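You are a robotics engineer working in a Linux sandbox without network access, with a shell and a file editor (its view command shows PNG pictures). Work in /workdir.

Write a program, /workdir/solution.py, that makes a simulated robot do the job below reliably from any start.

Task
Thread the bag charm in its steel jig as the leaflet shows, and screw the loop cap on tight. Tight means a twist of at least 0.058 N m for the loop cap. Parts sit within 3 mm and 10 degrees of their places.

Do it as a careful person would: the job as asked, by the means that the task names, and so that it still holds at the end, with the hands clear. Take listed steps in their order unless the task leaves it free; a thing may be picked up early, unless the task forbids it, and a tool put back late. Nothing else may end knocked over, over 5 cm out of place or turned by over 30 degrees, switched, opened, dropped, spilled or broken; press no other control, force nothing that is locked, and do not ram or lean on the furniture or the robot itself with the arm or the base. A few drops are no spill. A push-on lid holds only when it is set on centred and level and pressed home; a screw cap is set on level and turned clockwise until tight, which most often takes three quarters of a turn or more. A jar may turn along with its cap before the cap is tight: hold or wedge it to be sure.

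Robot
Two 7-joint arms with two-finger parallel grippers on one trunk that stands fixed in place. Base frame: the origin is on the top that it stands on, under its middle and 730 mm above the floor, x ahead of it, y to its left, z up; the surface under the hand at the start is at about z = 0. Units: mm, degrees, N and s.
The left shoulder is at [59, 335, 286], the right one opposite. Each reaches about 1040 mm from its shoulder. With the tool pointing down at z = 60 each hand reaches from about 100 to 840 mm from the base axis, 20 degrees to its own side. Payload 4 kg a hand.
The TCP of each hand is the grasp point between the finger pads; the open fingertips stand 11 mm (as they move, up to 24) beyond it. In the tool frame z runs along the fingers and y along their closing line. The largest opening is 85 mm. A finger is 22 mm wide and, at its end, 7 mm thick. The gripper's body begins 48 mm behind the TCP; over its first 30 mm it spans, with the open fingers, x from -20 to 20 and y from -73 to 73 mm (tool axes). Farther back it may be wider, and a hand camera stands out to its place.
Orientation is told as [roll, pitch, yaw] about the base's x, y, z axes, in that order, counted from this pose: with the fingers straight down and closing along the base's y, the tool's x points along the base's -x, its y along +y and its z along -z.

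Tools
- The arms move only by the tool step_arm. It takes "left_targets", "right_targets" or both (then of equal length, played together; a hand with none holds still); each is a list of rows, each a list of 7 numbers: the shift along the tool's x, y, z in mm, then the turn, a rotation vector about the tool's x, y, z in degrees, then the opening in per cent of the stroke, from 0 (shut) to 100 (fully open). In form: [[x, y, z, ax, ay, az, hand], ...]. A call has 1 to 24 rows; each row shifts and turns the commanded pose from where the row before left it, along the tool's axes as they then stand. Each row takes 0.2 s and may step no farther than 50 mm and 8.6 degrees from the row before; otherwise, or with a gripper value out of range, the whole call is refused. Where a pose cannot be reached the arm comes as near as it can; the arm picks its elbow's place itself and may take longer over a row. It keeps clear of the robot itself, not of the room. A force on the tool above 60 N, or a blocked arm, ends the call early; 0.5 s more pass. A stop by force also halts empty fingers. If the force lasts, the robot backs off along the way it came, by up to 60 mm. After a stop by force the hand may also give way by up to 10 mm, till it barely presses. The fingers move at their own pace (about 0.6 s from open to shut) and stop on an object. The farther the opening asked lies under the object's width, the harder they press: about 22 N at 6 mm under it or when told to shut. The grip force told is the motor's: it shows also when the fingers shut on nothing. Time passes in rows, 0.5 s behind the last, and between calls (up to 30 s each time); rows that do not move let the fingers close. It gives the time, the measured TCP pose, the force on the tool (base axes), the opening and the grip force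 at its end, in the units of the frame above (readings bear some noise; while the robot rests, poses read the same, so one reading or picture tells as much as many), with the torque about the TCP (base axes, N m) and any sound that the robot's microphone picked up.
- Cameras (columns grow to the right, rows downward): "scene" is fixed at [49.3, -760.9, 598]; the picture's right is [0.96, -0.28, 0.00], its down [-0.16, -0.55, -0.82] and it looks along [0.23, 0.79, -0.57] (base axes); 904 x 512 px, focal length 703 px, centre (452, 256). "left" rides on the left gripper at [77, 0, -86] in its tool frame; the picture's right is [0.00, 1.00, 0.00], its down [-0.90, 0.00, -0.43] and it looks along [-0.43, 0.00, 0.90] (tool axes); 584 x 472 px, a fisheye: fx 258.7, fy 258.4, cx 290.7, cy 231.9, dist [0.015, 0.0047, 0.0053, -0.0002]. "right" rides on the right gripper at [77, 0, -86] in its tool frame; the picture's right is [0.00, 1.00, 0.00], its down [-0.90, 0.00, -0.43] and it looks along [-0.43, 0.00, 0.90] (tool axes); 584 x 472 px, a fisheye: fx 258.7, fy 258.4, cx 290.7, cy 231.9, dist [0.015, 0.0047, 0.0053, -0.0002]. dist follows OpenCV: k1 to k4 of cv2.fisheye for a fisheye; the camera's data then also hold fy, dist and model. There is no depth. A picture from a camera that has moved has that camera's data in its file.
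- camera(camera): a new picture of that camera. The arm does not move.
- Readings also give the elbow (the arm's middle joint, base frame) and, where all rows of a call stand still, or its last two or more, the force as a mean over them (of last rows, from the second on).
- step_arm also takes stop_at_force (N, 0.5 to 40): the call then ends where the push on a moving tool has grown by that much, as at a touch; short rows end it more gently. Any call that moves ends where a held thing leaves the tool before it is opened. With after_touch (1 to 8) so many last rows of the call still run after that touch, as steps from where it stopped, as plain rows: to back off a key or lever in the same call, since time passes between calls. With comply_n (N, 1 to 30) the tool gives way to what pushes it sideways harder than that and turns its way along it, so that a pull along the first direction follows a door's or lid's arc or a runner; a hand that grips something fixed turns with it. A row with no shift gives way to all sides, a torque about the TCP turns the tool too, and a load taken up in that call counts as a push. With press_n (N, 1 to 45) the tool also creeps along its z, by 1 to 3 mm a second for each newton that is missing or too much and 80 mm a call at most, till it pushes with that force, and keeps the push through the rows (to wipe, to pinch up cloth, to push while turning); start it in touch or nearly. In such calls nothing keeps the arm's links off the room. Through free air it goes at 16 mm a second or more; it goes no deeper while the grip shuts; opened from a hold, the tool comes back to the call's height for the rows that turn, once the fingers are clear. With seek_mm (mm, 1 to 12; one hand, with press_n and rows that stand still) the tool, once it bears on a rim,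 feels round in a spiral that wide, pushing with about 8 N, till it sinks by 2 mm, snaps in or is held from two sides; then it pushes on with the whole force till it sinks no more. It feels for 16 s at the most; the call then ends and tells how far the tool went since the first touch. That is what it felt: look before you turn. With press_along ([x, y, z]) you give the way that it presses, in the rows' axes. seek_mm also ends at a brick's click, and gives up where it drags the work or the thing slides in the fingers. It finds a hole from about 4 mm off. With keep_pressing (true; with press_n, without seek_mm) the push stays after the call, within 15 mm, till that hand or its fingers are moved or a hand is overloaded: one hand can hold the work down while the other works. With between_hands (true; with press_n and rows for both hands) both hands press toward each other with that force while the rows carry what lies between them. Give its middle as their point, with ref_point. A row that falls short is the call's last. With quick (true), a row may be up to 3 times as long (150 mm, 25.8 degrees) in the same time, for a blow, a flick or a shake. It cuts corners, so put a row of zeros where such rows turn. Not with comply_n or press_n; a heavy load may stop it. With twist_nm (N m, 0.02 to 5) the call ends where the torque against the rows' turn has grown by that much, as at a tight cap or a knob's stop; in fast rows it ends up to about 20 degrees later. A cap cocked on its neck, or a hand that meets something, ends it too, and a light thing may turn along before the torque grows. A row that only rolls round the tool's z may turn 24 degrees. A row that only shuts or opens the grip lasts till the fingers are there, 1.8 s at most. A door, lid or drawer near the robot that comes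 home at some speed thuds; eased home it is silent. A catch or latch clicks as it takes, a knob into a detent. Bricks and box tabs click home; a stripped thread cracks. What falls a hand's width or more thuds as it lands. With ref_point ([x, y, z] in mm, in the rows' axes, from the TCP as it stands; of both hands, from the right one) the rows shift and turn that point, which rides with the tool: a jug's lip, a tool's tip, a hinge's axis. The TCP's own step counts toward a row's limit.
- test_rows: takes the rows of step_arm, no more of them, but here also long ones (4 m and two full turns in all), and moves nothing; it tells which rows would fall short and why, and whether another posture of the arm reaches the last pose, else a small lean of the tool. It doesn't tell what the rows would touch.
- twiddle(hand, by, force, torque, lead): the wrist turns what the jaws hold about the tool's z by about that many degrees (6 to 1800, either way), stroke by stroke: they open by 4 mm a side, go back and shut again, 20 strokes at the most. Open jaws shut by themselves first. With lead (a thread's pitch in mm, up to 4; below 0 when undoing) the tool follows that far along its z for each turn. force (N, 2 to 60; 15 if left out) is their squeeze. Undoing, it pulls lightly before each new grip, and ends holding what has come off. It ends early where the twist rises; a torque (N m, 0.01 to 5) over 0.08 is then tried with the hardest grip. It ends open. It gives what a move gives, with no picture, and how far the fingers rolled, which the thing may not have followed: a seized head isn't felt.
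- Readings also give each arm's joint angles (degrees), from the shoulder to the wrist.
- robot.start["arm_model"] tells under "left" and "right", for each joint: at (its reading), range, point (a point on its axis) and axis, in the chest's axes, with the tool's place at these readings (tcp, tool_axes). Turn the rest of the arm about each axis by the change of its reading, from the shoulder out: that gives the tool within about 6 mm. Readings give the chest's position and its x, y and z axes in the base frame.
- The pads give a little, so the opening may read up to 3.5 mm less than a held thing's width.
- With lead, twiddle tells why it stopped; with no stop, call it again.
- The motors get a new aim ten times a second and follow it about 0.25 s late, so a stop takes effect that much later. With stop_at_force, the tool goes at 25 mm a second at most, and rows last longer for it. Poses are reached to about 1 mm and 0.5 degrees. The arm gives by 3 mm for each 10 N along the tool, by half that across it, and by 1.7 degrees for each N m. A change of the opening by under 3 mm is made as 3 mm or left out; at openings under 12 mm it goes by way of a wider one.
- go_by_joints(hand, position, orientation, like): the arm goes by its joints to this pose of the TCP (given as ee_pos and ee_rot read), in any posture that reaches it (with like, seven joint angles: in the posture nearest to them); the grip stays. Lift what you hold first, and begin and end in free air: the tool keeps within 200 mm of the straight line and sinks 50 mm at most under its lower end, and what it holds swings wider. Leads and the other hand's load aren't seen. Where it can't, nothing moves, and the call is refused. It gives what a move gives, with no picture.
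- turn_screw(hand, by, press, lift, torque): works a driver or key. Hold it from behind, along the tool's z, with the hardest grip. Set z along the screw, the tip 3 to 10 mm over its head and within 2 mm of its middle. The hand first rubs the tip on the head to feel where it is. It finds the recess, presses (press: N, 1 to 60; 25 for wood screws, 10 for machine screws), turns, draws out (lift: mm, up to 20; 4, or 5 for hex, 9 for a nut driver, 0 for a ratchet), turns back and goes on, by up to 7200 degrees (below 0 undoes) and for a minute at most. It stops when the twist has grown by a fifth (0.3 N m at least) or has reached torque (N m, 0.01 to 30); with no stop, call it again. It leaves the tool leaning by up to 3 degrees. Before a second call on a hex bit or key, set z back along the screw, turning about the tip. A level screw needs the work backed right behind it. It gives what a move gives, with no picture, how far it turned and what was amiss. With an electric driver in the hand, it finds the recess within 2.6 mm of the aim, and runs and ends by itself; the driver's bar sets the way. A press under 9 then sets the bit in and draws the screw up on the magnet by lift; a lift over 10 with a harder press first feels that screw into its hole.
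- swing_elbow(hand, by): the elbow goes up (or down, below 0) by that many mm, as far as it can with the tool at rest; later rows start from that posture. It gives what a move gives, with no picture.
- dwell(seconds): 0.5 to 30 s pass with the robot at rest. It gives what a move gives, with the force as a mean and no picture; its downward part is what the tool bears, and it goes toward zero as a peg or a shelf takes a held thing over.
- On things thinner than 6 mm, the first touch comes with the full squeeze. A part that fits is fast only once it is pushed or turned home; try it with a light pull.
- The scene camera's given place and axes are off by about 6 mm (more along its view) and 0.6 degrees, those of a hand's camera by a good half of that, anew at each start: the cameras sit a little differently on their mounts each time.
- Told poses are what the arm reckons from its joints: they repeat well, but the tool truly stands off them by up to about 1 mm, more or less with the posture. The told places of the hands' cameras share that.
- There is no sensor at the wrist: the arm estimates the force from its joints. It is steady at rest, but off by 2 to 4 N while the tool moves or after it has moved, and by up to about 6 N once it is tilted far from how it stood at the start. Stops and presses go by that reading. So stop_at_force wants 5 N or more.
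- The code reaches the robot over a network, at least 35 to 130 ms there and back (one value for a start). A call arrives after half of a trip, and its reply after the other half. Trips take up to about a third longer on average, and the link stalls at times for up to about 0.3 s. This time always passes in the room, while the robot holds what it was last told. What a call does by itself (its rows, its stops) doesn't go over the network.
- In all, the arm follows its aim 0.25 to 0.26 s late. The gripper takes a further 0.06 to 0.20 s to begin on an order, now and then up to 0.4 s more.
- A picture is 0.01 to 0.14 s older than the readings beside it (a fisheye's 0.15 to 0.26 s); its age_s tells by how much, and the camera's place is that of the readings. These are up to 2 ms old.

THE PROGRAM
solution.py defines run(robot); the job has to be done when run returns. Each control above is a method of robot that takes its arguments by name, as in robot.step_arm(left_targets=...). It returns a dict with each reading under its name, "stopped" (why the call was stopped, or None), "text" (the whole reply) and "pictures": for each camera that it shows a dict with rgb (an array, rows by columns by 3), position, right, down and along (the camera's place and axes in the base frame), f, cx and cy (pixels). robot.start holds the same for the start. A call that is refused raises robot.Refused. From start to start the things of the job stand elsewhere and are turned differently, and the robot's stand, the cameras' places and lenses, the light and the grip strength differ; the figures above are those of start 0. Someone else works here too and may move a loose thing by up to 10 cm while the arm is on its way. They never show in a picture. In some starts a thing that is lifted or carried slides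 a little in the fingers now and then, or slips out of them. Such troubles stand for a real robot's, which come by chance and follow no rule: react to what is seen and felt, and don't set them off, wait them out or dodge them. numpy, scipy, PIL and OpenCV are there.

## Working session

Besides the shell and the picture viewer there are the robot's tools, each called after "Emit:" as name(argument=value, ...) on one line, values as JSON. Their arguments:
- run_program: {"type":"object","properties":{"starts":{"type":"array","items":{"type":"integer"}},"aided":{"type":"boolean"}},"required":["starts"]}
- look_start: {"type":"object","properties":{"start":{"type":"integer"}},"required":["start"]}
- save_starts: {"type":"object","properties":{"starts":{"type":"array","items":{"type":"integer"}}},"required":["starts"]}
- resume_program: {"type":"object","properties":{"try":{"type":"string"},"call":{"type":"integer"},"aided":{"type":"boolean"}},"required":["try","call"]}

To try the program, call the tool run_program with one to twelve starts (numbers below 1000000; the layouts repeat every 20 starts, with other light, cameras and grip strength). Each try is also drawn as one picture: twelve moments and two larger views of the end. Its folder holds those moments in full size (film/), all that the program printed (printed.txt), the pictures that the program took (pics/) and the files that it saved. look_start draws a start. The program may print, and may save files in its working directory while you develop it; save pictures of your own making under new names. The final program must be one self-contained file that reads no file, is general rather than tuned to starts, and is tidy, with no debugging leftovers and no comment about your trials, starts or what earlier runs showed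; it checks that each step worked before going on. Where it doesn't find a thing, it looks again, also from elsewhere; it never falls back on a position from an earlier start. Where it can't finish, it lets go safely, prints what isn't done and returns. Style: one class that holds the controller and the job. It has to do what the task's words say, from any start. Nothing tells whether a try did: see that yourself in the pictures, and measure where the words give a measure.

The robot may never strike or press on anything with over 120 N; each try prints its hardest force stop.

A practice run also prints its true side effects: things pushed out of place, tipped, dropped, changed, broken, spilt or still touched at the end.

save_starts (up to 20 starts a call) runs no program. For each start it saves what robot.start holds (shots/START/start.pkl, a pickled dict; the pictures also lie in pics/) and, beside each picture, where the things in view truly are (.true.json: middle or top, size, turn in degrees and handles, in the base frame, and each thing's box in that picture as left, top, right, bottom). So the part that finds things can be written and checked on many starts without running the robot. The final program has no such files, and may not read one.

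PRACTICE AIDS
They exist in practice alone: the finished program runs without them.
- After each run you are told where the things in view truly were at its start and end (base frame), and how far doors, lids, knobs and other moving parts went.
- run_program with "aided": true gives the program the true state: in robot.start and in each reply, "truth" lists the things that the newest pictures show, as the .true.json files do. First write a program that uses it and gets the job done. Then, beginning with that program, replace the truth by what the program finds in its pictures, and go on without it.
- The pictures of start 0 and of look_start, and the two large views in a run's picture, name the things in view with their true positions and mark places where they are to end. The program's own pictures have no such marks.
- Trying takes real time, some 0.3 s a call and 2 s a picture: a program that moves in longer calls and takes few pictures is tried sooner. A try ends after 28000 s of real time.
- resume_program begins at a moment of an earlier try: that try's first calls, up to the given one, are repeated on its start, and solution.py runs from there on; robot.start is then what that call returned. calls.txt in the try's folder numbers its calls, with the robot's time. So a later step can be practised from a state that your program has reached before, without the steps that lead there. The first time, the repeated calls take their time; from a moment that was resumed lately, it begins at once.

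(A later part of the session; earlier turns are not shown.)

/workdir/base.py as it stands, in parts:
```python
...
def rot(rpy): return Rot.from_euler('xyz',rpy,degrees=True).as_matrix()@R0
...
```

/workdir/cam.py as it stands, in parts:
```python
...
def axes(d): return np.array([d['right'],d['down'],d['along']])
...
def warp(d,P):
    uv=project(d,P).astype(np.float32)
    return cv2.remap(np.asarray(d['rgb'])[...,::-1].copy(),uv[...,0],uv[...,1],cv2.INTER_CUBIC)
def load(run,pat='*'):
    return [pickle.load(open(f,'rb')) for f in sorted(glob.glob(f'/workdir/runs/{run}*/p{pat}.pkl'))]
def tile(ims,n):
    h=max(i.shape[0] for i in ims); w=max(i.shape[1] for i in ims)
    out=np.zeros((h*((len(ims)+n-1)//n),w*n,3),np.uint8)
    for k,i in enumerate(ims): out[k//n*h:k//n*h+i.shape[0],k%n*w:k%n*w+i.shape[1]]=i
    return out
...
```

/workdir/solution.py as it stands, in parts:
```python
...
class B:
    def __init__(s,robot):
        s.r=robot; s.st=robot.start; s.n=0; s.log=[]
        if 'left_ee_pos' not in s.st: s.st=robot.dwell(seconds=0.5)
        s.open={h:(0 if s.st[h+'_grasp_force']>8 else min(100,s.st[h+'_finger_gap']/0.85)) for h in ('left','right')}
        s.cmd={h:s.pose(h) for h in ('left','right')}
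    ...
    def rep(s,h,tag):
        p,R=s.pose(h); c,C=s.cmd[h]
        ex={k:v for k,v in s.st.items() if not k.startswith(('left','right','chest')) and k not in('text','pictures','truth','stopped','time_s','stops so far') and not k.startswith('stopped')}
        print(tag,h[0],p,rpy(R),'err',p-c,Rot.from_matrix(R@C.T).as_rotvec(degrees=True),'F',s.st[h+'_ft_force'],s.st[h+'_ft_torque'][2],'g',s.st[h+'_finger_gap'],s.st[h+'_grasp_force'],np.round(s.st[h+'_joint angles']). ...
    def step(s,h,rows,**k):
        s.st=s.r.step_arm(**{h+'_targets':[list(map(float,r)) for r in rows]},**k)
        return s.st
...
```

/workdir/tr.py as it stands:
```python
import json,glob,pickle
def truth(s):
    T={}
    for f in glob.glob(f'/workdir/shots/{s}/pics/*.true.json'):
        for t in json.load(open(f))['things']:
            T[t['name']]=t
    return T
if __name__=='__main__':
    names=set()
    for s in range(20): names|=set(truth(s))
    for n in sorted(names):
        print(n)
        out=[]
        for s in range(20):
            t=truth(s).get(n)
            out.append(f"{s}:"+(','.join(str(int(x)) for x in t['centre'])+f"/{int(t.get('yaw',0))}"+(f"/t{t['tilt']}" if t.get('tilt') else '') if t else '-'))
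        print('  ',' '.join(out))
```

View /workdir/v/a.png

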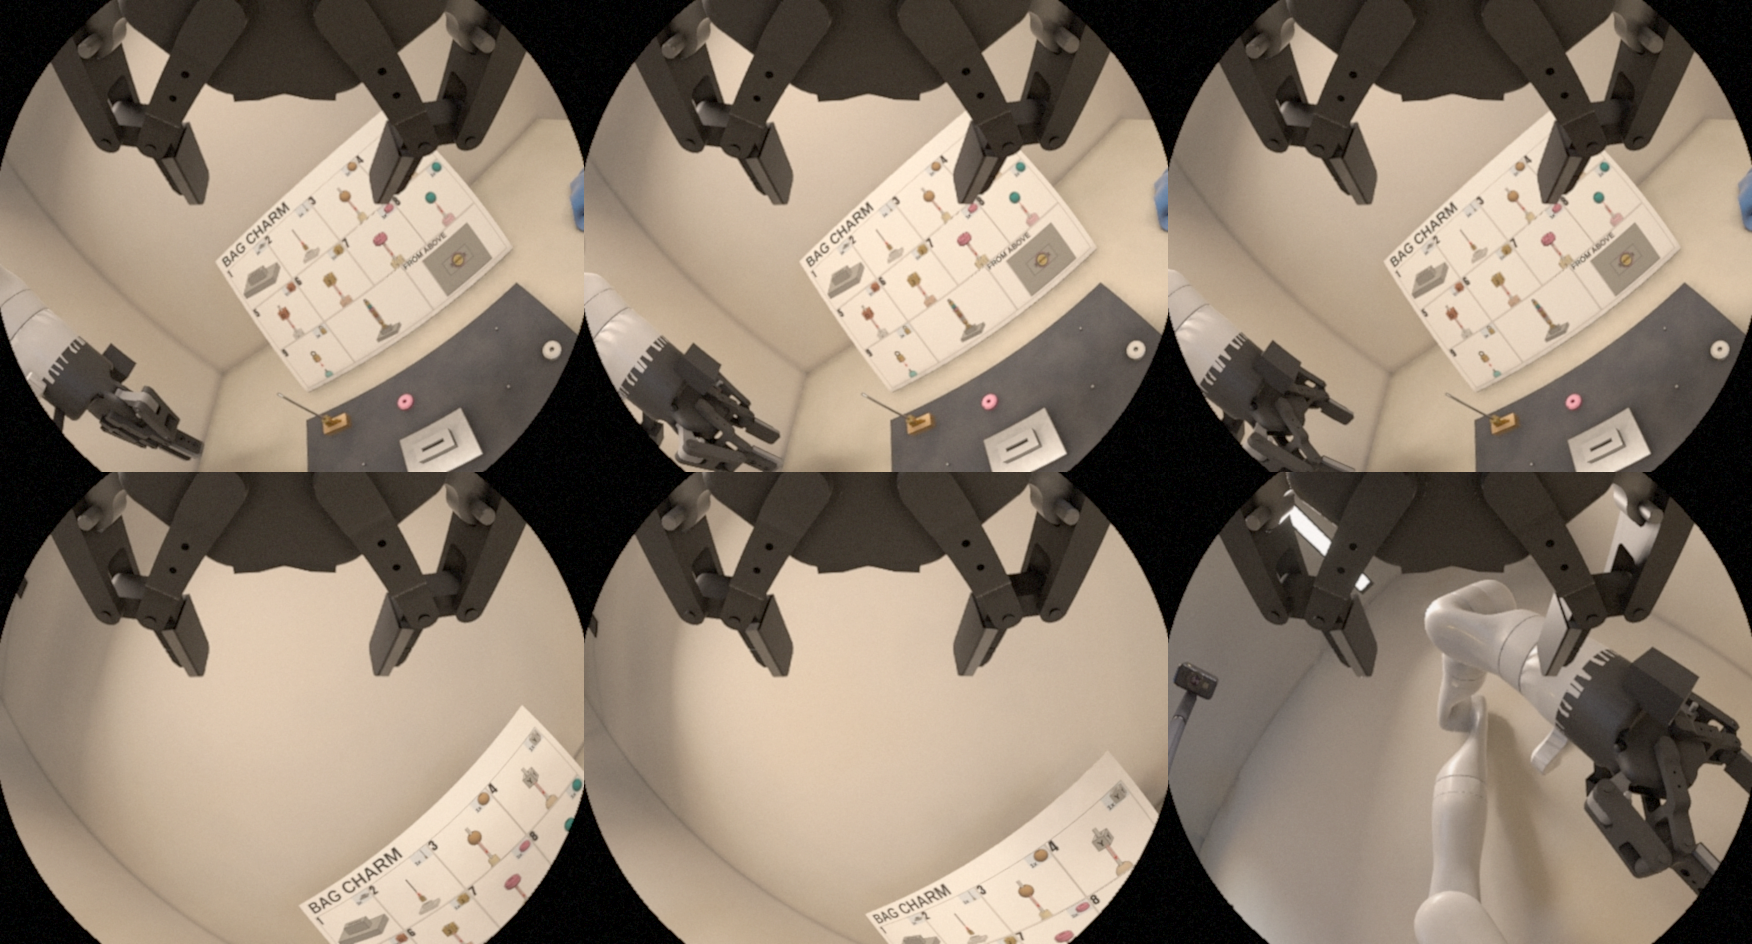

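```bash
cd /workdir; cat >> cam.py <<'E'
def ray(d,uv):
    x,y=(uv[0]-d['cx'])/d['f'],(uv[1]-d['cy'])/d.get('fy',d['f'])
    if d.get('model')=='fisheye':
        td=np.hypot(x,y)+1e-12; th=td; k=d['dist']
        for _ in range(8): th=td/(1+k[0]*th**2+k[1]*th**4+k[2]*th**6+k[3]*th**8)
        v=np.array([x/td*np.sin(th),y/td*np.sin(th),np.cos(th)])
    else: v=np.array([x,y,1])
    v=v@axes(d); return np.array(d['position']),v/np.linalg.norm(v)
def onz(d,uv,z):
    o,v=ray(d,uv); return o+v*(z-o[2])/v[2]
def tri(L):
    A=0;b=0
    for d,uv in L:
        o,v=ray(d,uv); M=np.eye(3)-np.outer(v,v); A=A+M; b=b+M@o
    return np.linalg.solve(A,b)
def start(i): return pickle.load(open(f'/workdir/shots/{i}/start.pkl','rb'))
def plane(d,o,u,v,ur,vr,k=2,step=20):
    a,b=np.meshgrid(np.arange(ur[0],ur[1],1/k),np.arange(vr[0],vr[1],1/k))
    im=warp(d,np.array(o)+a[...,None]*np.array(u)+b[...,None]*np.array(v))
    im=(255*(im/255)**0.7).astype(np.uint8); ov=im.copy()
    for x in range(ur[0],ur[1],step):
        cv2.line(ov,(int((x-ur[0])*k),0),(int((x-ur[0])*k),9999),(0,255,0)); cv2.putText(im,str(x),(int((x-ur[0])*k),10),0,0.35,(0,0,255))
    for x in range(vr[0],vr[1],step):
        cv2.line(ov,(0,int((x-vr[0])*k)),(9999,int((x-vr[0])*k)),(0,255,0)); cv2.putText(im,str(x),(0,int((x-vr[0])*k)),0,0.35,(0,0,255))
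    return cv2.addWeighted(im,0.8,ov,0.2,0)
E
python3 - <<'E'
from cam import *
from base import rot
S={i:start(i) for i in range(20)}; D={i:S[i]['pictures']['scene'] for i in S}
ims=[]
for i,h in ((9,'right'),(0,'right')):
    R=rot(S[i][h+'_ee_rot']); ims.append(plane(D[i],S[i][h+'_ee_pos'],R[:,0],R[:,2],(-100,140),(-300,40),1.8))
R=rot(S[2]['right_ee_rot']); ims.append(plane(D[2],S[2]['right_ee_pos'],R[:,1],R[:,2],(-120,120),(-300,40),1.8))
ims.append(plane(D[9],[0,0,0],[1,0,0],[0,0,-1],(-140,100),(-300,40),1.8))
cv2.imwrite('v/a.png',tile(ims,4))
print(D[9]['position'],D[2]['position'])
print(tri([(D[4],(300,377)),(D[5],(539,270))]),tri([(D[4],(316,403)),(D[5],(551,245))]),tri([(D[4],(232,415)),(D[5],(591,282))]))
E
```

```text
[ -256.2 -1481.3   707.6] [-102.8  -46.   990.4]
[ 71.9  13.7 105.9] [ 72.4 -28.9 105.4] [ -6.9  -1.7 123.2]
```

View /workdir/v/a.png

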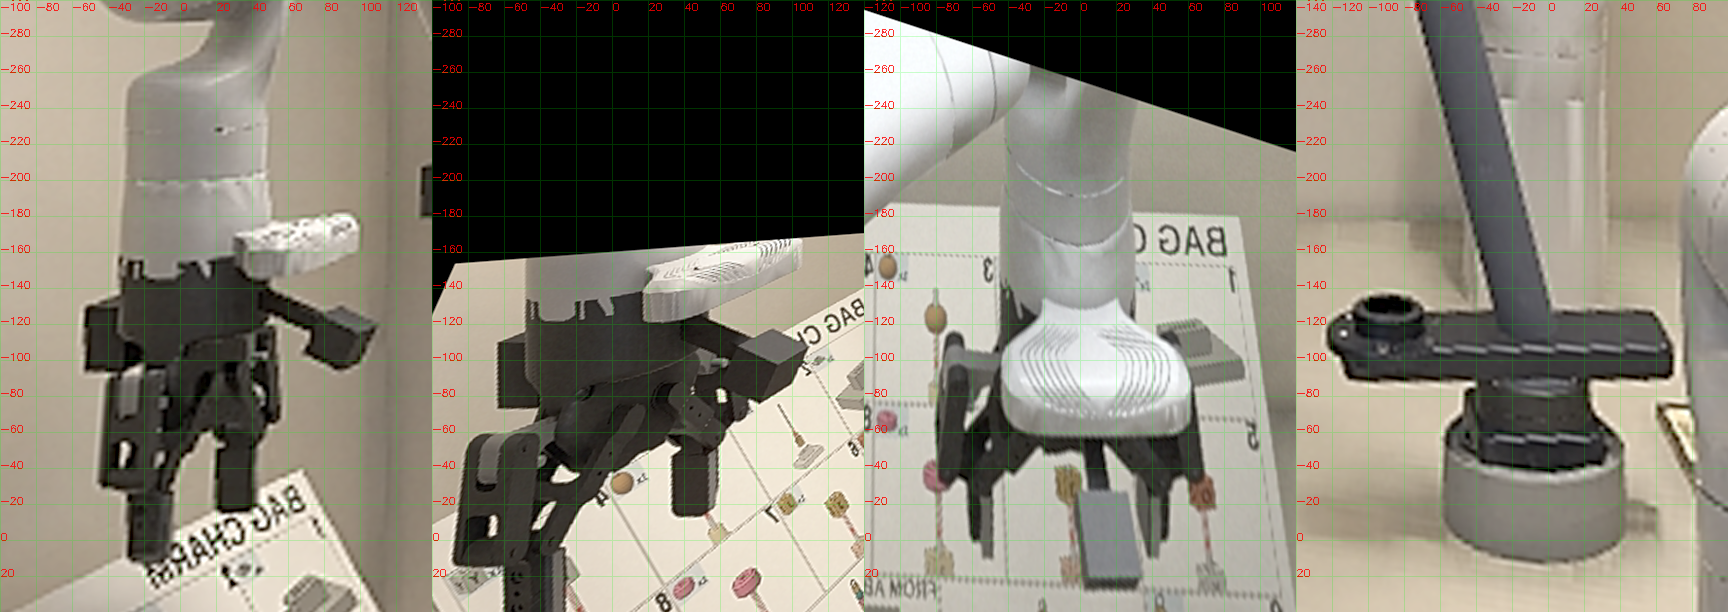

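```bash
mkdir -p /workdir/src; cd /workdir; cat > src/00_head.py <<'E'
"""Threads the bag charm in its jig and screws the loop cap on. Units: mm, degrees, N."""
from types import SimpleNamespace as Record

import cv2
import numpy as np
from scipy import ndimage
from scipy.spatial.transform import Rotation

HANDS = ("right", "left")
SIDE = {"left": 1.0, "right": -1.0}
X, Y, Z = np.eye(3)
DOWN = np.diag([-1.0, 1.0, -1.0])

# The gripper, in its tool frame.
STROKE, PAD_END, PAD_HALF, PALM = 85.0, 24.0, 11.0, -48.0
LENS = np.array([77.0, 0.0, -86.0])

# The work board and what is fitted to it, in the board's frame.
BOARD = np.array([110.0, 190.0, 9.0])
JIG_AT, HOLDER_AT = np.array([-20.0, 0.0, 0.0]), np.array([72.0, 125.0, 0.0])
PINS = [(x, y) for x in (-62.0, 0.0) for y in (-155.0, -95.0, 95.0, 155.0)]
PLATE_TOP, JIG_TOP, SLOT_FLOOR = 19.0, 37.0, 21.0
BAR_LENGTH, COLLAR_TOP = 127.0, 36.0

# The parts in the leaflet's order, from the collar up.
PARTS = {
    "wooden bead": Record(shape="ball", width=18.0, height=16.0, letter=None),
    "aluminium cube": Record(shape="cube", width=14.0, height=14.0, letter="Y"),
    "copper cube": Record(shape="cube", width=14.0, height=14.0, letter="O"),
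    "brass cube": Record(shape="cube", width=14.0, height=14.0, letter="J"),
    "pink bead": Record(shape="disc", width=20.0, height=10.0, letter=None),
    "teal bead": Record(shape="ball", width=17.0, height=15.0, letter=None),
    "loop cap": Record(shape="cap", width=14.0, height=14.0, letter=None),
}


class Failed(Exception):
    """A step that could not be done."""


def unit(v):
    v = np.asarray(v, float)
    return v / (np.linalg.norm(v, axis=-1, keepdims=True) + 1e-12)


def turn(axis, angle):
    """Rotation matrices about an axis, for one angle or many."""
    return Rotation.from_rotvec(np.multiply.outer(angle, axis), degrees=True).as_matrix()


def frame(z, near_x):
    """Axes (as columns) with the given z, and x as near as can be to near_x."""
    z = unit(z)
    y = unit(np.cross(z, near_x))
    return np.stack([np.cross(y, z), y, np.broadcast_to(z, y.shape)], -1)


class CharmJob:
E
cat > src/10_motion.py <<'E'
    # ------------------------------------------------------------------ arm model

    def read_arms(self):
        """Takes the shoulders, link lengths and joint ranges from the robot's own model."""
        self.arm = {}
        for hand in HANDS:
            model = self.robot.start["arm_model"][hand]
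            point = np.array(model["point"] + [model["tcp"]]) + self.state["chest position"]
            shoulder = np.array([*point[0, :2], point[1, 2]])
            lengths = np.linalg.norm(np.diff([shoulder, *point[3::2]], axis=0), axis=1)
            self.arm[hand] = Record(shoulder=shoulder, lengths=lengths, range=np.array(model["range"]))

    def postures(self, hand, pos, axes):
        """Elbow-up joint angles for many tool poses, and how far each is from a limit or a singularity."""
        arm, side = self.arm[hand], SIDE[hand]
        upper, fore, tool = arm.lengths
        pos, axes = np.reshape(pos, (-1, 3)), np.reshape(axes, (-1, 3, 3))
        reach = pos - tool * axes[:, :, 2] - arm.shoulder
        span, out = np.linalg.norm(reach, axis=1), np.hypot(reach[:, 0], reach[:, 1])
        swing = np.degrees(np.arctan2(reach[:, 1], reach[:, 0]))
        elbow = np.arccos(np.clip((span ** 2 - upper ** 2 - fore ** 2) / (2 * upper * fore), -1, 1))
        lean = np.arctan2(out, reach[:, 2]) - np.arctan2(fore * np.sin(elbow), upper + fore * np.cos(elbow))
        lean, elbow = np.degrees(lean), np.degrees(elbow)
        rest = np.swapaxes(turn(Z, swing) @ turn(Y, lean + elbow), 1, 2) @ axes * [-1, -1, 1]
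        flip = np.where(rest[:, 0, 2] < -0.8 * np.hypot(rest[:, 0, 2], rest[:, 1, 2]), -1, 1)
        wrist = np.degrees([np.arctan2(flip * rest[:, 1, 2], flip * rest[:, 0, 2]),
                            flip * np.arccos(np.clip(rest[:, 2, 2], -1, 1)),
                            np.arctan2(flip * rest[:, 2, 1], -flip * rest[:, 2, 0])])
        joints = np.stack([-side * swing, lean, 0 * lean, elbow, side * wrist[0], wrist[1], side * wrist[2]], 1)
        room = np.minimum(joints - arm.range[:, 0], arm.range[:, 1] - joints)
        ease = np.min([room[:, 1:6].min(1), room[:, 6] / 2, abs(wrist[1]) - 6, elbow - 20, 135 - abs(swing),
                       (out - 90) / 3], axis=0)
        return joints, ease

    def chain(self, hand, joints):
        """Elbow, wrist, tool place and tool axes for many postures."""
        arm, side = self.arm[hand], SIDE[hand]
        q = (np.reshape(joints, (-1, 7)) * [-side, 1, side, 1, side, 1, side]).T
        upper = turn(Z, q[0]) @ turn(Y, q[1]) @ turn(Z, q[2])
        fore = upper @ turn(Y, q[3]) @ turn(Z, q[4])
        axes = fore @ turn(Y, q[5]) @ turn(Z, q[6]) * [-1, -1, 1]
        elbow = arm.shoulder + arm.lengths[0] * upper[:, :, 2]
        wrist = elbow + arm.lengths[1] * fore[:, :, 2]
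        return elbow, wrist, wrist + arm.lengths[2] * axes[:, :, 2], axes

    @staticmethod
    def finger_end(gap):
        """How far the fingertips stand beyond the TCP at an opening."""
        return PAD_END - 57.0 + np.sqrt(57.0 ** 2 - (gap / 2 - 6.2) ** 2)

    def finger_balls(self, gap):
        """The two fingers as balls (x, y, z, radius) in the tool frame."""
        end, half = self.finger_end(gap), gap / 2
        balls = [(x, half + y, end - z, 0) for x in (-11, -5.5, 0, 5.5, 11) for y in (0, 7) for z in (0, 7, 14)]
        balls += [(x, half + 8, end - z, 8) for x in (-4, 4) for z in (18, 30)]
        return np.concatenate([balls, np.multiply(balls, [1, -1, 1, 1])])

    @staticmethod
    def hand_balls(gap):
        """The knuckles, body, cameras and wrist as balls in the tool frame."""
        half = gap / 2
        paired = [(0, half + 18, -26, 20), (0, half + 22, -45, 20), (0, 45, -62, 24), (0, 18, -72, 24),
                  (68, 24, -158, 27)]
        middle = [(0, 0, z, 43) for z in range(-105, -290, -30)]
        middle += [(85, 0, -103, 26), (55, 0, -125, 15), (-45, 0, -110, 28)]
        return np.concatenate([paired, np.multiply(paired, [1, -1, 1, 1]), middle])

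    @staticmethod
    def carried(balls, pos, axes):
        """Tool-frame balls in the base frame, for many tool poses."""
        centres = np.reshape(pos, (-1, 1, 3)) + balls[:, :3] @ np.swapaxes(np.reshape(axes, (-1, 3, 3)), 1, 2)
        return np.concatenate([centres, np.broadcast_to(balls[:, 3:], (*centres.shape[:2], 1))], 2)

    def arm_balls(self, hand, joints, tool_balls):
        """The arm's links and the given tool balls in the base frame, for many postures."""
        elbow, wrist, pos, axes = self.chain(hand, joints)
        shoulder = self.arm[hand].shoulder
        links = [(shoulder + t * (elbow - shoulder), r) for t, r in ((0.25, 58), (0.5, 55), (0.75, 62), (1, 76))]
        links += [(elbow + t * (wrist - elbow), r) for t, r in ((0.25, 62), (0.5, 50), (0.75, 48), (1, 60))]
        links = np.stack([np.column_stack([c, np.full(len(c), r)]) for c, r in links], 1)
        return np.concatenate([links, self.carried(tool_balls, pos, axes)], 1)

    # ------------------------------------------------------------------ keeping clear

    def obstacles(self, ignore):
        """Boxes (origin, axes, low corner, high corner) that the arms keep off."""
        boxes = [(np.zeros(3), np.eye(3), low, high) for low, high in (
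            ((-2000, -2000, -500), (2000, 2000, 0)), ((-125, -24, 0), (52, 24, 118)),
            ((-125, -24, 82), (74, 24, 118)), ((-38, -38, 0), (38, 38, 75)), ((-24, -52, 0), (24, 52, 50)))]
        boxes.append((110 * Z, turn(Y, -13.0), (-24, -20, 0), (18, 20, 900)))
        boxes.append((110 * Z, turn(Y, -13.0), (-90, -90, 740), (90, 90, 950)))
        if self.board:
            local = [(-BOARD, BOARD), ((-2000, 515, 0), (2000, 900, 2000)), ((-2000, -1200, 0), (2000, -640, 2000)),
                     ((385, -2000, 0), (900, 2000, 2000)), (HOLDER_AT - (10, 19, 0), HOLDER_AT + (10, 19, 23))]
            local += [((x - 2.5, y - 2.5, 0), (x + 2.5, y + 2.5, 17)) for x, y in PINS]
            boxes += [(self.board.pos, self.board.axes, low, high) for low, high in local]
        if self.leaflet:
            boxes.append((self.leaflet.pos, self.leaflet.axes, (0, -270, 0), (150, 270, 305)))
        if self.jig:
            boxes += [(self.jig.pos, self.jig.axes, (-x, -y, 0), (x, y, z))
                      for x, y, z in ((30, 40, PLATE_TOP), (10, 20, JIG_TOP))]
        if self.bar and "charm bar" not in ignore:
            boxes.append((self.bar.pos, self.bar.axes, (-10, -11, 0), (10, 11, BAR_LENGTH + 20 * self.capped)))
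        for name, thing in self.things.items():
            if name not in ignore:
                boxes.append((thing.pos, thing.axes, (-9, -9, -8), (9, 9, 20 if name == "loop cap" else 8)))
        return boxes

    def clearance(self, hand, balls, ignore=()):
        """For many sets of balls, the least distance of each set to every obstacle."""
        centres, radii = balls[..., :3], balls[..., 3]
        gaps = []
        for origin, axes, low, high in self.obstacles(ignore):
            local = (centres - origin) @ axes
            out = np.maximum(low - local, local - high)
            gaps.append((np.linalg.norm(np.maximum(out, 0), axis=2) + np.minimum(out.max(2), 0) - radii).min(1))
        for arm in self.arm.values():
            offset = centres - arm.shoulder
            column = np.hypot(np.hypot(offset[..., 0], offset[..., 1]), np.maximum(offset[..., 2], 0)) - 50
            gaps.append((np.minimum(column, np.linalg.norm(offset, axis=2) - 76) - radii).min(1))
        other = self.other(hand)
        apart = np.full(len(balls), np.inf)
        bulk = np.array([(0, 0, -25, 75), (25, 0, -125, 90), (0, 0, -230, 55)])
        for ball in self.arm_balls(other, self.joints(other), bulk)[0]:
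            apart = np.minimum(apart, (np.linalg.norm(centres - ball[:3], axis=2) - ball[3] - radii).min(1))
        return np.stack(gaps + [apart], 1)

    def rate_poses(self, hand, pos, axes, gap, ignore=(), fingers=True):
        """A cost for each tool pose: infinite out of reach or too near something, zero when easy."""
        joints, ease = self.postures(hand, pos, axes)
        cost = np.full(len(joints), np.inf)
        good = ease > 3
        if good.any():
            tool = np.concatenate([self.hand_balls(gap)] + [self.finger_balls(gap)[::3]] * fingers)
            room = self.clearance(hand, self.arm_balls(hand, joints[good], tool), ignore).min(1)
            squeeze = np.maximum(1 - ease[good] / 18, 0) ** 2 + np.maximum(1 - room / 30, 0) ** 2
            cost[good] = np.where(room > 6, 3 * squeeze, np.inf)
        return cost

    def way_is_clear(self, hand, start, end):
        """Whether the straight way between two postures keeps the arm and its load off everything."""
        way = np.linspace(start, end, int(abs(end - start).max() / 2) + 8)
        gap = self.opening[hand]
        tool = np.concatenate([self.hand_balls(gap), self.finger_balls(gap)[::3], self.load[hand]])
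        room = self.clearance(hand, self.arm_balls(hand, way, tool))
        return bool((room >= np.minimum(np.minimum(room[0], room[-1]) - 2, 20)).all())

    # ------------------------------------------------------------------ moving

    @staticmethod
    def other(hand):
        return HANDS[1 - HANDS.index(hand)]

    def joints(self, hand):
        return np.array(self.state[hand + "_joint angles"])

    def pose(self, hand):
        """The measured place and axes of a tool."""
        axes = Rotation.from_euler("xyz", self.state[hand + "_ee_rot"], degrees=True).as_matrix() @ DOWN
        return np.array(self.state[hand + "_ee_pos"]), axes

    def gap(self, hand):
        return self.state[hand + "_finger_gap"]

    @staticmethod
    def rest_pose(hand):
        return np.array([330.0, 310.0 * SIDE[hand], 440.0]), turn(Z, 180.0) @ DOWN

    def hop(self, hand, pos, axes, joints, splits=3):
        """One move by the joints; a move that the robot refuses is made in halves."""
        angles = Rotation.from_matrix(axes @ DOWN).as_euler("xyz", degrees=True)
        try:
            self.state = self.robot.go_by_joints(hand=hand, position=pos.tolist(), orientation=angles.tolist(),
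                                                 like=joints.tolist())
        except self.robot.Refused as refusal:
            if not splits:
                raise Failed(f"the {hand} arm cannot get there ({refusal})") from None
            middle = (self.joints(hand) + joints) / 2
            _, _, via_pos, via_axes = self.chain(hand, middle)
            self.hop(hand, via_pos[0], via_axes[0], middle, splits - 1)
            self.hop(hand, pos, axes, joints, splits - 1)
            return
        self.aim[hand] = self.pose(hand) if self.state["stopped"] else (pos, axes)
        if self.state["stopped"]:
            raise Failed(f"the {hand} arm was stopped on its way ({self.state['stopped']})")

    def travel(self, hand, pos, axes):
        """Takes the tool to a pose in free air, by way of higher poses where the direct way is not clear."""
        here, goal = self.aim[hand], (pos, axes)

        def raised(pose, height, upright=False):
            level = frame(-Z, pose[1][:, 0]) if upright else pose[1]
            place = pose[0] + 150 * (level[:, 2] - pose[1][:, 2])
            return np.array([*place[:2], max(place[2], height)]), level

        routes = [[]]
        for upright in (False, True):
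            for height in (110, 210, 270, 340):
                first, last = raised(here, height, upright), raised(goal, height, upright)
                routes += [[first], [last], [first, last]]
        rest, _ = self.rest_pose(hand)
        for place in (rest * (0.9, 0.3, 0.75), rest * (0.8, 0, 0.75), rest):
            for heading in (frame(-Z, here[1][:, 0]), frame(-Z, axes[:, 0]), self.rest_pose(hand)[1]):
                hub, first, last = (place, heading), raised(here, 230), raised(goal, 230)
                routes += [[hub], [first, hub], [hub, last], [first, hub, last]]
        known = {}
        for route in routes:
            stops = route + [goal]
            joints, ease = self.postures(hand, [p for p, _ in stops], [a for _, a in stops])
            if ease.min() <= 0:
                continue
            for start, end in zip([self.joints(hand), *joints], joints):
                key = start.tobytes() + end.tobytes()
                if key not in known:
                    known[key] = self.way_is_clear(hand, start, end)
                if not known[key]:
                    break
            else:
                for stop, posture in zip(stops, joints):
                    self.hop(hand, *stop, posture)
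                return
        raise Failed(f"no clear way for the {hand} arm")

    def park(self, hand):
        pos, axes = self.rest_pose(hand)
        if np.linalg.norm(self.pose(hand)[0] - pos) > 5:
            self.travel(hand, pos, axes)

    def play(self, hand, rows, **options):
        opening = 100 * self.opening[hand] / STROKE
        self.state = self.robot.step_arm(**{hand + "_targets": [[*map(float, row), opening] for row in rows]},
                                         **options)

    def slide(self, hand, pos, axes=None, step=10.0, **options):
        """Moves the tool in a straight line. Tells whether it went all the way."""
        start, start_axes = self.aim[hand]
        axes = start_axes if axes is None else axes
        shift = pos - start
        spin = Rotation.from_matrix(start_axes.T @ axes).as_rotvec(degrees=True)
        count = int(np.clip(np.ceil(max(np.linalg.norm(shift) / step, np.linalg.norm(spin) / 5)), 1, 24))
        self.play(hand, [[*shift @ start_axes @ turn(spin, i / count) / count, *spin / count]
                         for i in range(count)], **options)
        reached = self.pose(hand)
        if self.state["stopped"]:
            pos = start + unit(shift) * ((reached[0] - start) @ unit(shift))
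        on_line = np.linalg.norm(reached[0] - pos) < 3 and abs(reached[1] - axes).max() < 0.03
        self.aim[hand] = (pos, axes) if on_line else reached
        return on_line and not self.state["stopped"]

    def shift(self, hand, by, **options):
        return self.slide(hand, self.aim[hand][0] + by, **options)

    def set_grip(self, hand, gap):
        self.opening[hand] = float(gap)
        self.play(hand, [np.zeros(6)])

    def viewpoint(self, target, toward, distance, hands=HANDS, gap=STROKE):
        """The hand and tool pose that best show a target from about the given direction."""
        aside = frame(toward, (0.6, 0.8, 0.01))
        options = []
        for off, around in [(0, 0)] + [(off, around) for off in (12, 26) for around in range(0, 360, 60)]:
            sight = -aside @ turn(Z, around) @ turn(Y, off) @ Z
            rolled = frame(sight, (0.6, 0.8, 0.01)) @ turn(Z, np.arange(0, 360, 30.0))
            for slant in (-8.0, 8.0, 24.0):
                for farther in (1.0, 1.35):
                    for axes in rolled @ turn(Y, slant):
                        pos = target - sight * distance * farther - axes @ LENS
                        options.append((pos, axes, off / 12 + 5 * (farther - 1) + 3 * (1 + axes[2, 2])))
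        pos, axes, cost = map(np.array, zip(*options))
        best = []
        for hand in hands:
            effort = abs(self.postures(hand, pos, axes)[0] - self.joints(hand)).max(1) / 150
            total = cost + effort + self.rate_poses(hand, pos, axes, gap)
            best.append((total.min(), hand, pos[total.argmin()], axes[total.argmin()]))
        total, *choice = min(best, key=lambda option: option[0])
        if not np.isfinite(total):
            raise Failed("no place to look from")
        return choice

E
cat > src/30_plan.py <<'E'
    # ------------------------------------------------------------------ planning grasps

    def floor(self, pos):
        """The height of what a part at this place lies on."""
        on_board = (abs((pos - self.board.pos) @ self.board.axes)[..., :2] < BOARD[:2]).all(-1)
        on_plate = (abs((pos - self.jig.pos) @ self.jig.axes)[..., :2] < (30, 40)).all(-1)
        return np.where(on_plate, PLATE_TOP, np.where(on_board, BOARD[2], 0.0))

    def grasps(self, name):
        """The ways to take a part across its hole with the fingers clear of all else."""
        part, thing = PARTS[name], self.things[name]
        axis = thing.axes[:, 2]
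        if part.shape == "cube":
            lines = [sign * thing.axes[:, i] for i in (0, 1) for sign in (1, -1) if abs(thing.axes[2, i]) < 0.6]
        elif abs(axis[2]) > 0.97:
            lines = (thing.axes @ turn(Z, np.arange(0, 360, 15.0)))[:, :, 0]
        else:
            lines = turn(axis, np.array([0, 180, 20, -20, 160, 200.0])) @ unit(np.cross(axis, Z))
        rise = min(thing.pos[2] - self.floor(thing.pos), 9.0) - 1.8
        found = []
        for line in lines:
            plumb = unit(line * line[2] - Z)
            for pitch in np.arange(-60, 61, 15.0):
                axes = frame(plumb, np.cross(line, plumb)) @ turn(Y, pitch)
                sin, cos = np.sin(np.radians(abs(pitch))), np.cos(np.radians(pitch))
                inward = 6 * max(1 - abs(pitch) / 45, 0)
                for less in (0.0, 1.5, 3.0):
                    depth = (max(rise, 3.2) - less - inward * sin) / (sin + cos)
                    across = (PAD_HALF - depth - inward) * -np.sign(axes[2, 0]) if pitch else 0.0
                    seat = np.array([across, 0.0, PAD_END - depth])
                    if depth < (2.5 if part.shape == "ball" else 1.0):
                        continue
                    for spare in (16.0, 8.0):
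                        cost = (pitch / 35) ** 2 + less / 1.5 + (16 - spare) / 8 + 6 * abs(line[2])
                        found.append(Record(pos=thing.pos - axes @ seat, axes=axes, seat=seat, cost=cost,
                                            gap=part.width + spare))
        balls = {gap: np.concatenate([self.finger_balls(g) for g in (gap + 3, part.width)])
                 for gap in {grasp.gap for grasp in found}}
        swept = np.concatenate([self.carried(balls[grasp.gap], grasp.pos, grasp.axes) for grasp in found])
        room = self.clearance(HANDS[0], swept, [name])[:, :-1].min(1)
        return [grasp for grasp, free in zip(found, room) if free > 1.2]

    def upright_axes(self, name, held_axes):
        """The tool axes that hold a part as it is to sit on the bar; held_axes are the part's in the tool."""
        part = PARTS[name]
        goals = self.jig.axes @ turn(Z, np.arange(0, 360, 90.0 if part.shape == "cube" else 15.0))
        if part.shape in ("ball", "disc") or part.letter == "O":
            goals = np.concatenate([goals, goals @ DOWN])
        axes = goals @ held_axes.T
        return axes[axes[:, 2, 2] < -0.2]

    def best_delivery(self, hand, name, held_axes, seat):
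        """The cost and tool axes of the best way to bring a held part down the bar."""
        part, axes = PARTS[name], self.upright_axes(name, held_axes)
        if not len(axes):
            return np.inf, None
        tip = self.bar.pos + BAR_LENGTH * Z
        cost = (np.degrees(np.arccos(np.clip(-axes[:, 2, 2], -1, 1))) / 35) ** 2
        for centre in (tip + 35 * Z, self.seat_on_bar(name)):
            cost += self.rate_poses(hand, centre - axes @ seat, axes, part.width + 16, ["charm bar"]) / 2
        return cost.min(), axes[cost.argmin()]

    def seat_on_bar(self, name):
        """Where a part's middle belongs."""
        below = list(PARTS)[:list(PARTS).index(name)]
        return self.bar.pos + Z * (COLLAR_TOP + sum(PARTS[n].height for n in below) + PARTS[name].height / 2)

    def plan_pick(self, name, hands=HANDS):
        """Grasps with their hand, the best first, rated for both taking the part and threading it."""
        thing, plans = self.things[name], []
        grasps = self.grasps(name)
        if not grasps:
            return plans
        pos, axes = np.array([g.pos for g in grasps]), np.array([g.axes for g in grasps])
        gap = PARTS[name].width + 16
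        for hand in hands:
            reach = np.max([self.rate_poses(hand, place, axes, gap, [name], fingers=False)
                            for place in (pos, pos - 40 * axes[:, :, 2], pos + 30 * Z)], axis=0)
            deliveries = {}
            for grasp, cost in zip(grasps, reach):
                if np.isfinite(cost):
                    held_axes = grasp.axes.T @ thing.axes
                    key = tuple(np.round(held_axes[:, 2] * 12))
                    if key not in deliveries:
                        deliveries[key] = self.best_delivery(hand, name, held_axes, grasp.seat)[0]
                    plans.append(Record(**{**vars(grasp), "cost": grasp.cost + cost}, hand=hand,
                                        delivery=deliveries[key]))
        return sorted(plans, key=lambda plan: plan.cost + min(plan.delivery, 100))

E
cat > src/aided.py <<'E'
    def __init__(self, robot):
        self.robot, self.state = robot, robot.start
        self.read_arms()
        self.aim = {h: self.pose(h) for h in HANDS}
        self.opening = {h: (0.0 if self.state[h+'_grasp_force']>8 else min(self.gap(h),STROKE)) for h in HANDS}
        self.load = {h: np.zeros((0, 4)) for h in HANDS}
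        self.board = self.jig = self.bar = self.leaflet = None
        self.things = {}
        self.capped = False
        self.T = {}; self.n = 0
        self.upd(self.state)

    def upd(self, r):
        for t in r.get('truth') or []: self.T[t['name']] = t

    def pic(self, hand, tag):
        import pickle
        r = self.robot.camera(camera=hand); self.upd(r)
        d = dict(r['pictures'][hand]); d['truth'] = r.get('truth'); d['cam'] = hand; d['tag']=tag
        d['last'] = {k: v for k, v in self.state.items() if k not in('pictures','truth')}
        pickle.dump(d, open(f'p{self.n:03d}_{tag}.pkl', 'wb')); self.n += 1

    def rep(self, hand, tag, name=None):
        self.upd(self.state)
        p, R = self.pose(hand); s = self.state
        ex = {k: v for k, v in s.items() if not k.startswith(('left_', 'right_', 'chest', 'stopped','left joints','right joints')) and k not in ('text', 'pictures', 'truth', 'time_s', 'stops so far')}
        t = self.T.get(name)
        print(tag, hand[0], p, 'err', p - self.aim[hand][0], 'F', s[hand + '_ft_force'], s[hand + '_ft_torque'][2], 'g', self.gap(hand), np.round(self.joints(hand)).astype(int), (s['stopped'] or '')[:110], s['time_s'], ex or '',
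              ('| %s %s %s inhand %s' % (t['centre'], t['yaw'], t['tilt'], (np.array(t['centre']) - p) @ R)) if t else '')

    def true_thing(self, name):
        t = self.T[name]; c = np.array(t['centre'])
        axes = turn(Z, t['yaw']) @ turn(X, float(t['tilt']))
        if name == 'loop cap': c = c - 6 * axes[:, 2]
        return Record(pos=c, axes=axes)

    def setup(self):
        T = self.T
        self.board = Record(pos=np.array(T['black work board']['centre']) * [1, 1, 0], axes=np.eye(3))
        self.jig = Record(pos=self.board.pos + JIG_AT, axes=np.eye(3))
        self.bar = Record(pos=self.board.pos + HOLDER_AT + 9 * Z, axes=np.eye(3))
        A = turn(Z, T['leaflet']['yaw'] + 90)
        self.leaflet = Record(pos=np.array(T['leaflet']['centre']) * [1, 1, 0] - A[:, 0] * 98, axes=A @ turn(Y, 26.0))

    def job(self, names, pictures=True):
        np.set_printoptions(precision=1, suppress=True, linewidth=250)
        for h in HANDS: self.park(h)
        for h in HANDS: self.pic(h, 'park')
        self.pic('scene', 'scene')
        self.setup()
        for h in HANDS[::-1]:
            for k,(x, y, tw, g) in enumerate(((40, 190, (0,0.2,1), 85), (-130, 170, (0.4,-0.2,1), 60), (-110, 0, (0.3,0.3,1), 85), (20, 0, (-0.3,0.3,1), 30))):
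                q = self.board.pos + (x, y * SIDE[h], 0)
                _, p, A = self.viewpoint(q, unit(np.array(tw)*(1,SIDE[h],1)), 310, [h])
                self.travel(h, p, A); self.set_grip(h,g); self.pic(h, 'survey')
            self.set_grip(h,85)
            self.park(h)
        for n in list(PARTS) + ['white bead', 'purple bead']:
            if n in self.T: self.things[n] = self.true_thing(n)
            else: print('not seen', n)
        # bar
        best = []
        top = self.bar.pos + Z * (BAR_LENGTH - 6)
        goal = self.jig.pos + Z * (SLOT_FLOOR + BAR_LENGTH - 6)
        for h in HANDS:
            for yaw in (90., -90.):
                A = turn(Z, yaw) @ DOWN
                best.append((self.rate_poses(h, [top, top + 50 * Z, goal, goal + 40 * Z], [A] * 4, 30, ['charm bar']).sum(), h, A))
        c, h, A = min(best, key=lambda b: b[0]); print('bar', [b[0] for b in best])
        self.travel(h, self.jig.pos + 85 * Z - 20*A[:,0], A); self.pic(h, 'jig')
        self.travel(h, goal + 25 * Z, A); self.pic(h, 'jig')
        self.travel(h, top + 50 * Z, A); self.set_grip(h, 30); self.pic(h, 'bar')
        self.slide(h, top); self.pic(h, 'bar'); self.set_grip(h, 0); self.rep(h, 'grip', 'charm bar')
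        self.shift(h, 50 * Z, step=6); self.rep(h, 'lift', 'charm bar')
        self.bar = None
        self.slide(h, goal + 38 * Z, step=20); self.rep(h, 'carry', 'charm bar')
        self.slide(h, goal + 22 * Z, step=6); self.pic(h, 'barheld'); self.rep(h, 'over', 'charm bar')
        o=self.other(h)
        try:
            _, p, B = self.viewpoint(self.jig.pos + 60 * Z, unit((-0.6, 0.6*SIDE[o], 0.5)), 230, [o])
            self.travel(o, p, B); self.pic(o, 'barside'); self.park(o)
        except Failed as e: print('FAILED', e)
        self.slide(h, goal - 4 * Z, step=2, stop_at_force=6); self.rep(h, 'down', 'charm bar')
        self.set_grip(h, 30); self.shift(h, 55 * Z); self.rep(h, 'off', 'charm bar')
        self.bar = Record(pos=self.jig.pos + SLOT_FLOOR * Z, axes=np.eye(3))
        self.pic(h, 'rod')
        tip = self.bar.pos + BAR_LENGTH * Z
        for name in names:
          try:
            part = PARTS[name]; key = name.split()[0]
            self.set_grip(h,85)
            for hh in HANDS: self.park(hh)
            thing = self.things[name]
            plans = self.plan_pick(name)
            h = plans[0].hand if plans else HANDS[int(thing.pos[1]<0)]
            for tw in ((0.15, 0.6, 1), (0.15, -0.6, 1), (-0.6 if thing.pos[0]>250 else 0.7, 0, 1)):
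                _, p, A = self.viewpoint(thing.pos, unit(tw), 150, [h])
                self.travel(h, p, A); self.pic(h, 'look_' + key)
            old=thing.pos
            thing = self.things[name] = self.true_thing(name)
            if np.linalg.norm(old-thing.pos)>2: print('MOVED',name,old,thing.pos)
            plans = self.plan_pick(name)
            if not plans or not np.isfinite(plans[0].delivery): print('NO PLAN', name); continue
            g = plans[0]
            if g.hand != h: self.park(h)
            h = g.hand
            print('==', name, h, 'cost %.1f %.1f' % (g.cost, g.delivery), 'seat', g.seat, 'z', g.axes[:, 2], 'x', g.axes[:, 0], self.T[name]['tilt'])
            self.set_grip(h, g.gap)
            self.travel(h, g.pos - 30 * g.axes[:, 2], g.axes); self.pic(h, 'hover_' + key); self.rep(h, 'hover', name)
            d=self.true_thing(name).pos-thing.pos
            if np.linalg.norm(d)>2: print('MOVED late',name,d); continue
            if self.T[name]['tilt'] and name!='loop cap' : continue
            self.slide(h, g.pos, step=5, stop_at_force=8); self.rep(h, 'at', name)
            self.set_grip(h, 0); self.rep(h, 'grip', name); self.pic(h, 'grip_' + key)
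            del self.things[name]
            self.shift(h, 30 * Z); self.rep(h, 'lift', name)
            held = g.axes.T @ thing.axes
            c, A = self.best_delivery(h, name, held, g.seat)
            self.load[h] = np.array([[*g.seat, 12]])
            over = tip + (part.height / 2 + 14) * Z - A @ g.seat
            self.travel(h, over + 12 * Z, A); self.rep(h, 'carry', name); self.pic(h, 'high_' + key)
            self.slide(h, over, step=4); self.pic(h, 'over_' + key); self.rep(h, 'over', name)
            o=self.other(h)
            try:
                _, p, B = self.viewpoint(tip + 10 * Z, unit((-0.3, 0.9*SIDE[o], 0.3)), 230, [o])
                self.travel(o, p, B); self.pic(o, 'side_'+key); self.park(o)
            except Failed as e: print('FAILED', e)
            self.load[h] = np.zeros((0, 4))
            if name == 'loop cap':
                self.shift(h, -30 * Z, step=2, stop_at_force=6); self.rep(h, 'on', name); self.pic(h,'on_'+key)
                self.set_grip(h, 30); self.rep(h, 'open', name)
                self.shift(h, -50 * A[:, 2]); self.rep(h, 'off', name); self.pic(h, 'done_' + key)
                self.capped=True
                continue
            ok = self.shift(h, -(14 + part.height + 6) * Z, step=2, stop_at_force=6); self.rep(h, 'on', name); self.pic(h,'on_'+key)
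            if ok:
                low = max(self.seat_on_bar(name)[2] + 1, tip[2] - (g.seat[2] - PALM - 3))
                self.slide(h, np.array([*tip[:2], low]) - A @ g.seat, step=4, stop_at_force=8); self.rep(h, 'low', name)
            self.set_grip(h, part.width + 14); self.rep(h, 'open', name)
            self.slide(h, over + 12 * Z); self.pic(h, 'done_' + key); self.rep(h, 'off', name)
          except Failed as e:
            print('FAILED', name, e); self.rep(h,'fail',name); self.load[h] = np.zeros((0, 4))


def run(robot):
    CharmJob(robot).job(list(PARTS))
E
cat src/00_head.py src/10_motion.py src/30_plan.py src/aided.py > solution.py
cat > fake.py <<'E'
import numpy as np, pickle, sys, time, os
from tr import truth
class Fake:
    class Refused(Exception): pass
    def __init__(s,i):
        s.start=pickle.load(open(f'/workdir/shots/{i}/start.pkl','rb')); s.start['truth']=list(truth(i).values()); s.st=dict(s.start); s.calls=0
    def go_by_joints(s,hand,position,orientation,like):
        s.st=dict(s.st); s.st[hand+'_ee_pos']=position; s.st[hand+'_ee_rot']=orientation; s.st['time_s']+=abs(np.array(like)-s.st[hand+'_joint angles']).max()/22+1; s.st[hand+'_joint angles']=like; s.calls+=1; return s.st
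    def step_arm(s,**k):
        import solution as S
        s.st=dict(s.st); s.calls+=1
        for h in S.HANDS:
            if h+'_targets' in k:
                s.job.state=s.st; p,R=s.job.pose(h)
                for r in k[h+'_targets']: p=p+R@r[:3]; R=R@S.turn(np.array(r[3:6]),1.0)
                s.st[h+'_ee_pos']=p.tolist(); s.st[h+'_ee_rot']=S.Rotation.from_matrix(R@S.DOWN).as_euler('xyz',degrees=True).tolist(); s.st[h+'_finger_gap']=r[6]*.85
                s.st[h+'_joint angles']=s.job.postures(h,p,R)[0][0].tolist()
        return s.st
E
cat > t_plan.py <<'E'
import solution as S, sys, time
from fake import Fake
for i in map(int,sys.argv[1:]):
    r=Fake(i); j=S.CharmJob(r); r.job=j; j.pic=lambda *a:None; j.rep=lambda *a:None
    t=time.time(); print('#### start',i)
    try: j.job(list(S.PARTS))
    except S.Failed as e: print('FAILED top',e)
    print(r.calls,round(r.st['time_s']),round(time.time()-t))
E
python3 - <<'E'
from cam import *
d=load('005')[0]
cv2.imwrite('v/a.png',plane(d,[356,-9,9],[0,-1,0],[-1,0,0],(-200,200),(-120,120),3,10))
E
python3 t_plan.py 0 1 8
```

```text
#### start 0
FAILED top no place to look from
2 16 0
#### start 1
FAILED top no place to look from
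2 14 0
#### start 8
FAILED top no place to look from
2 15 0
```

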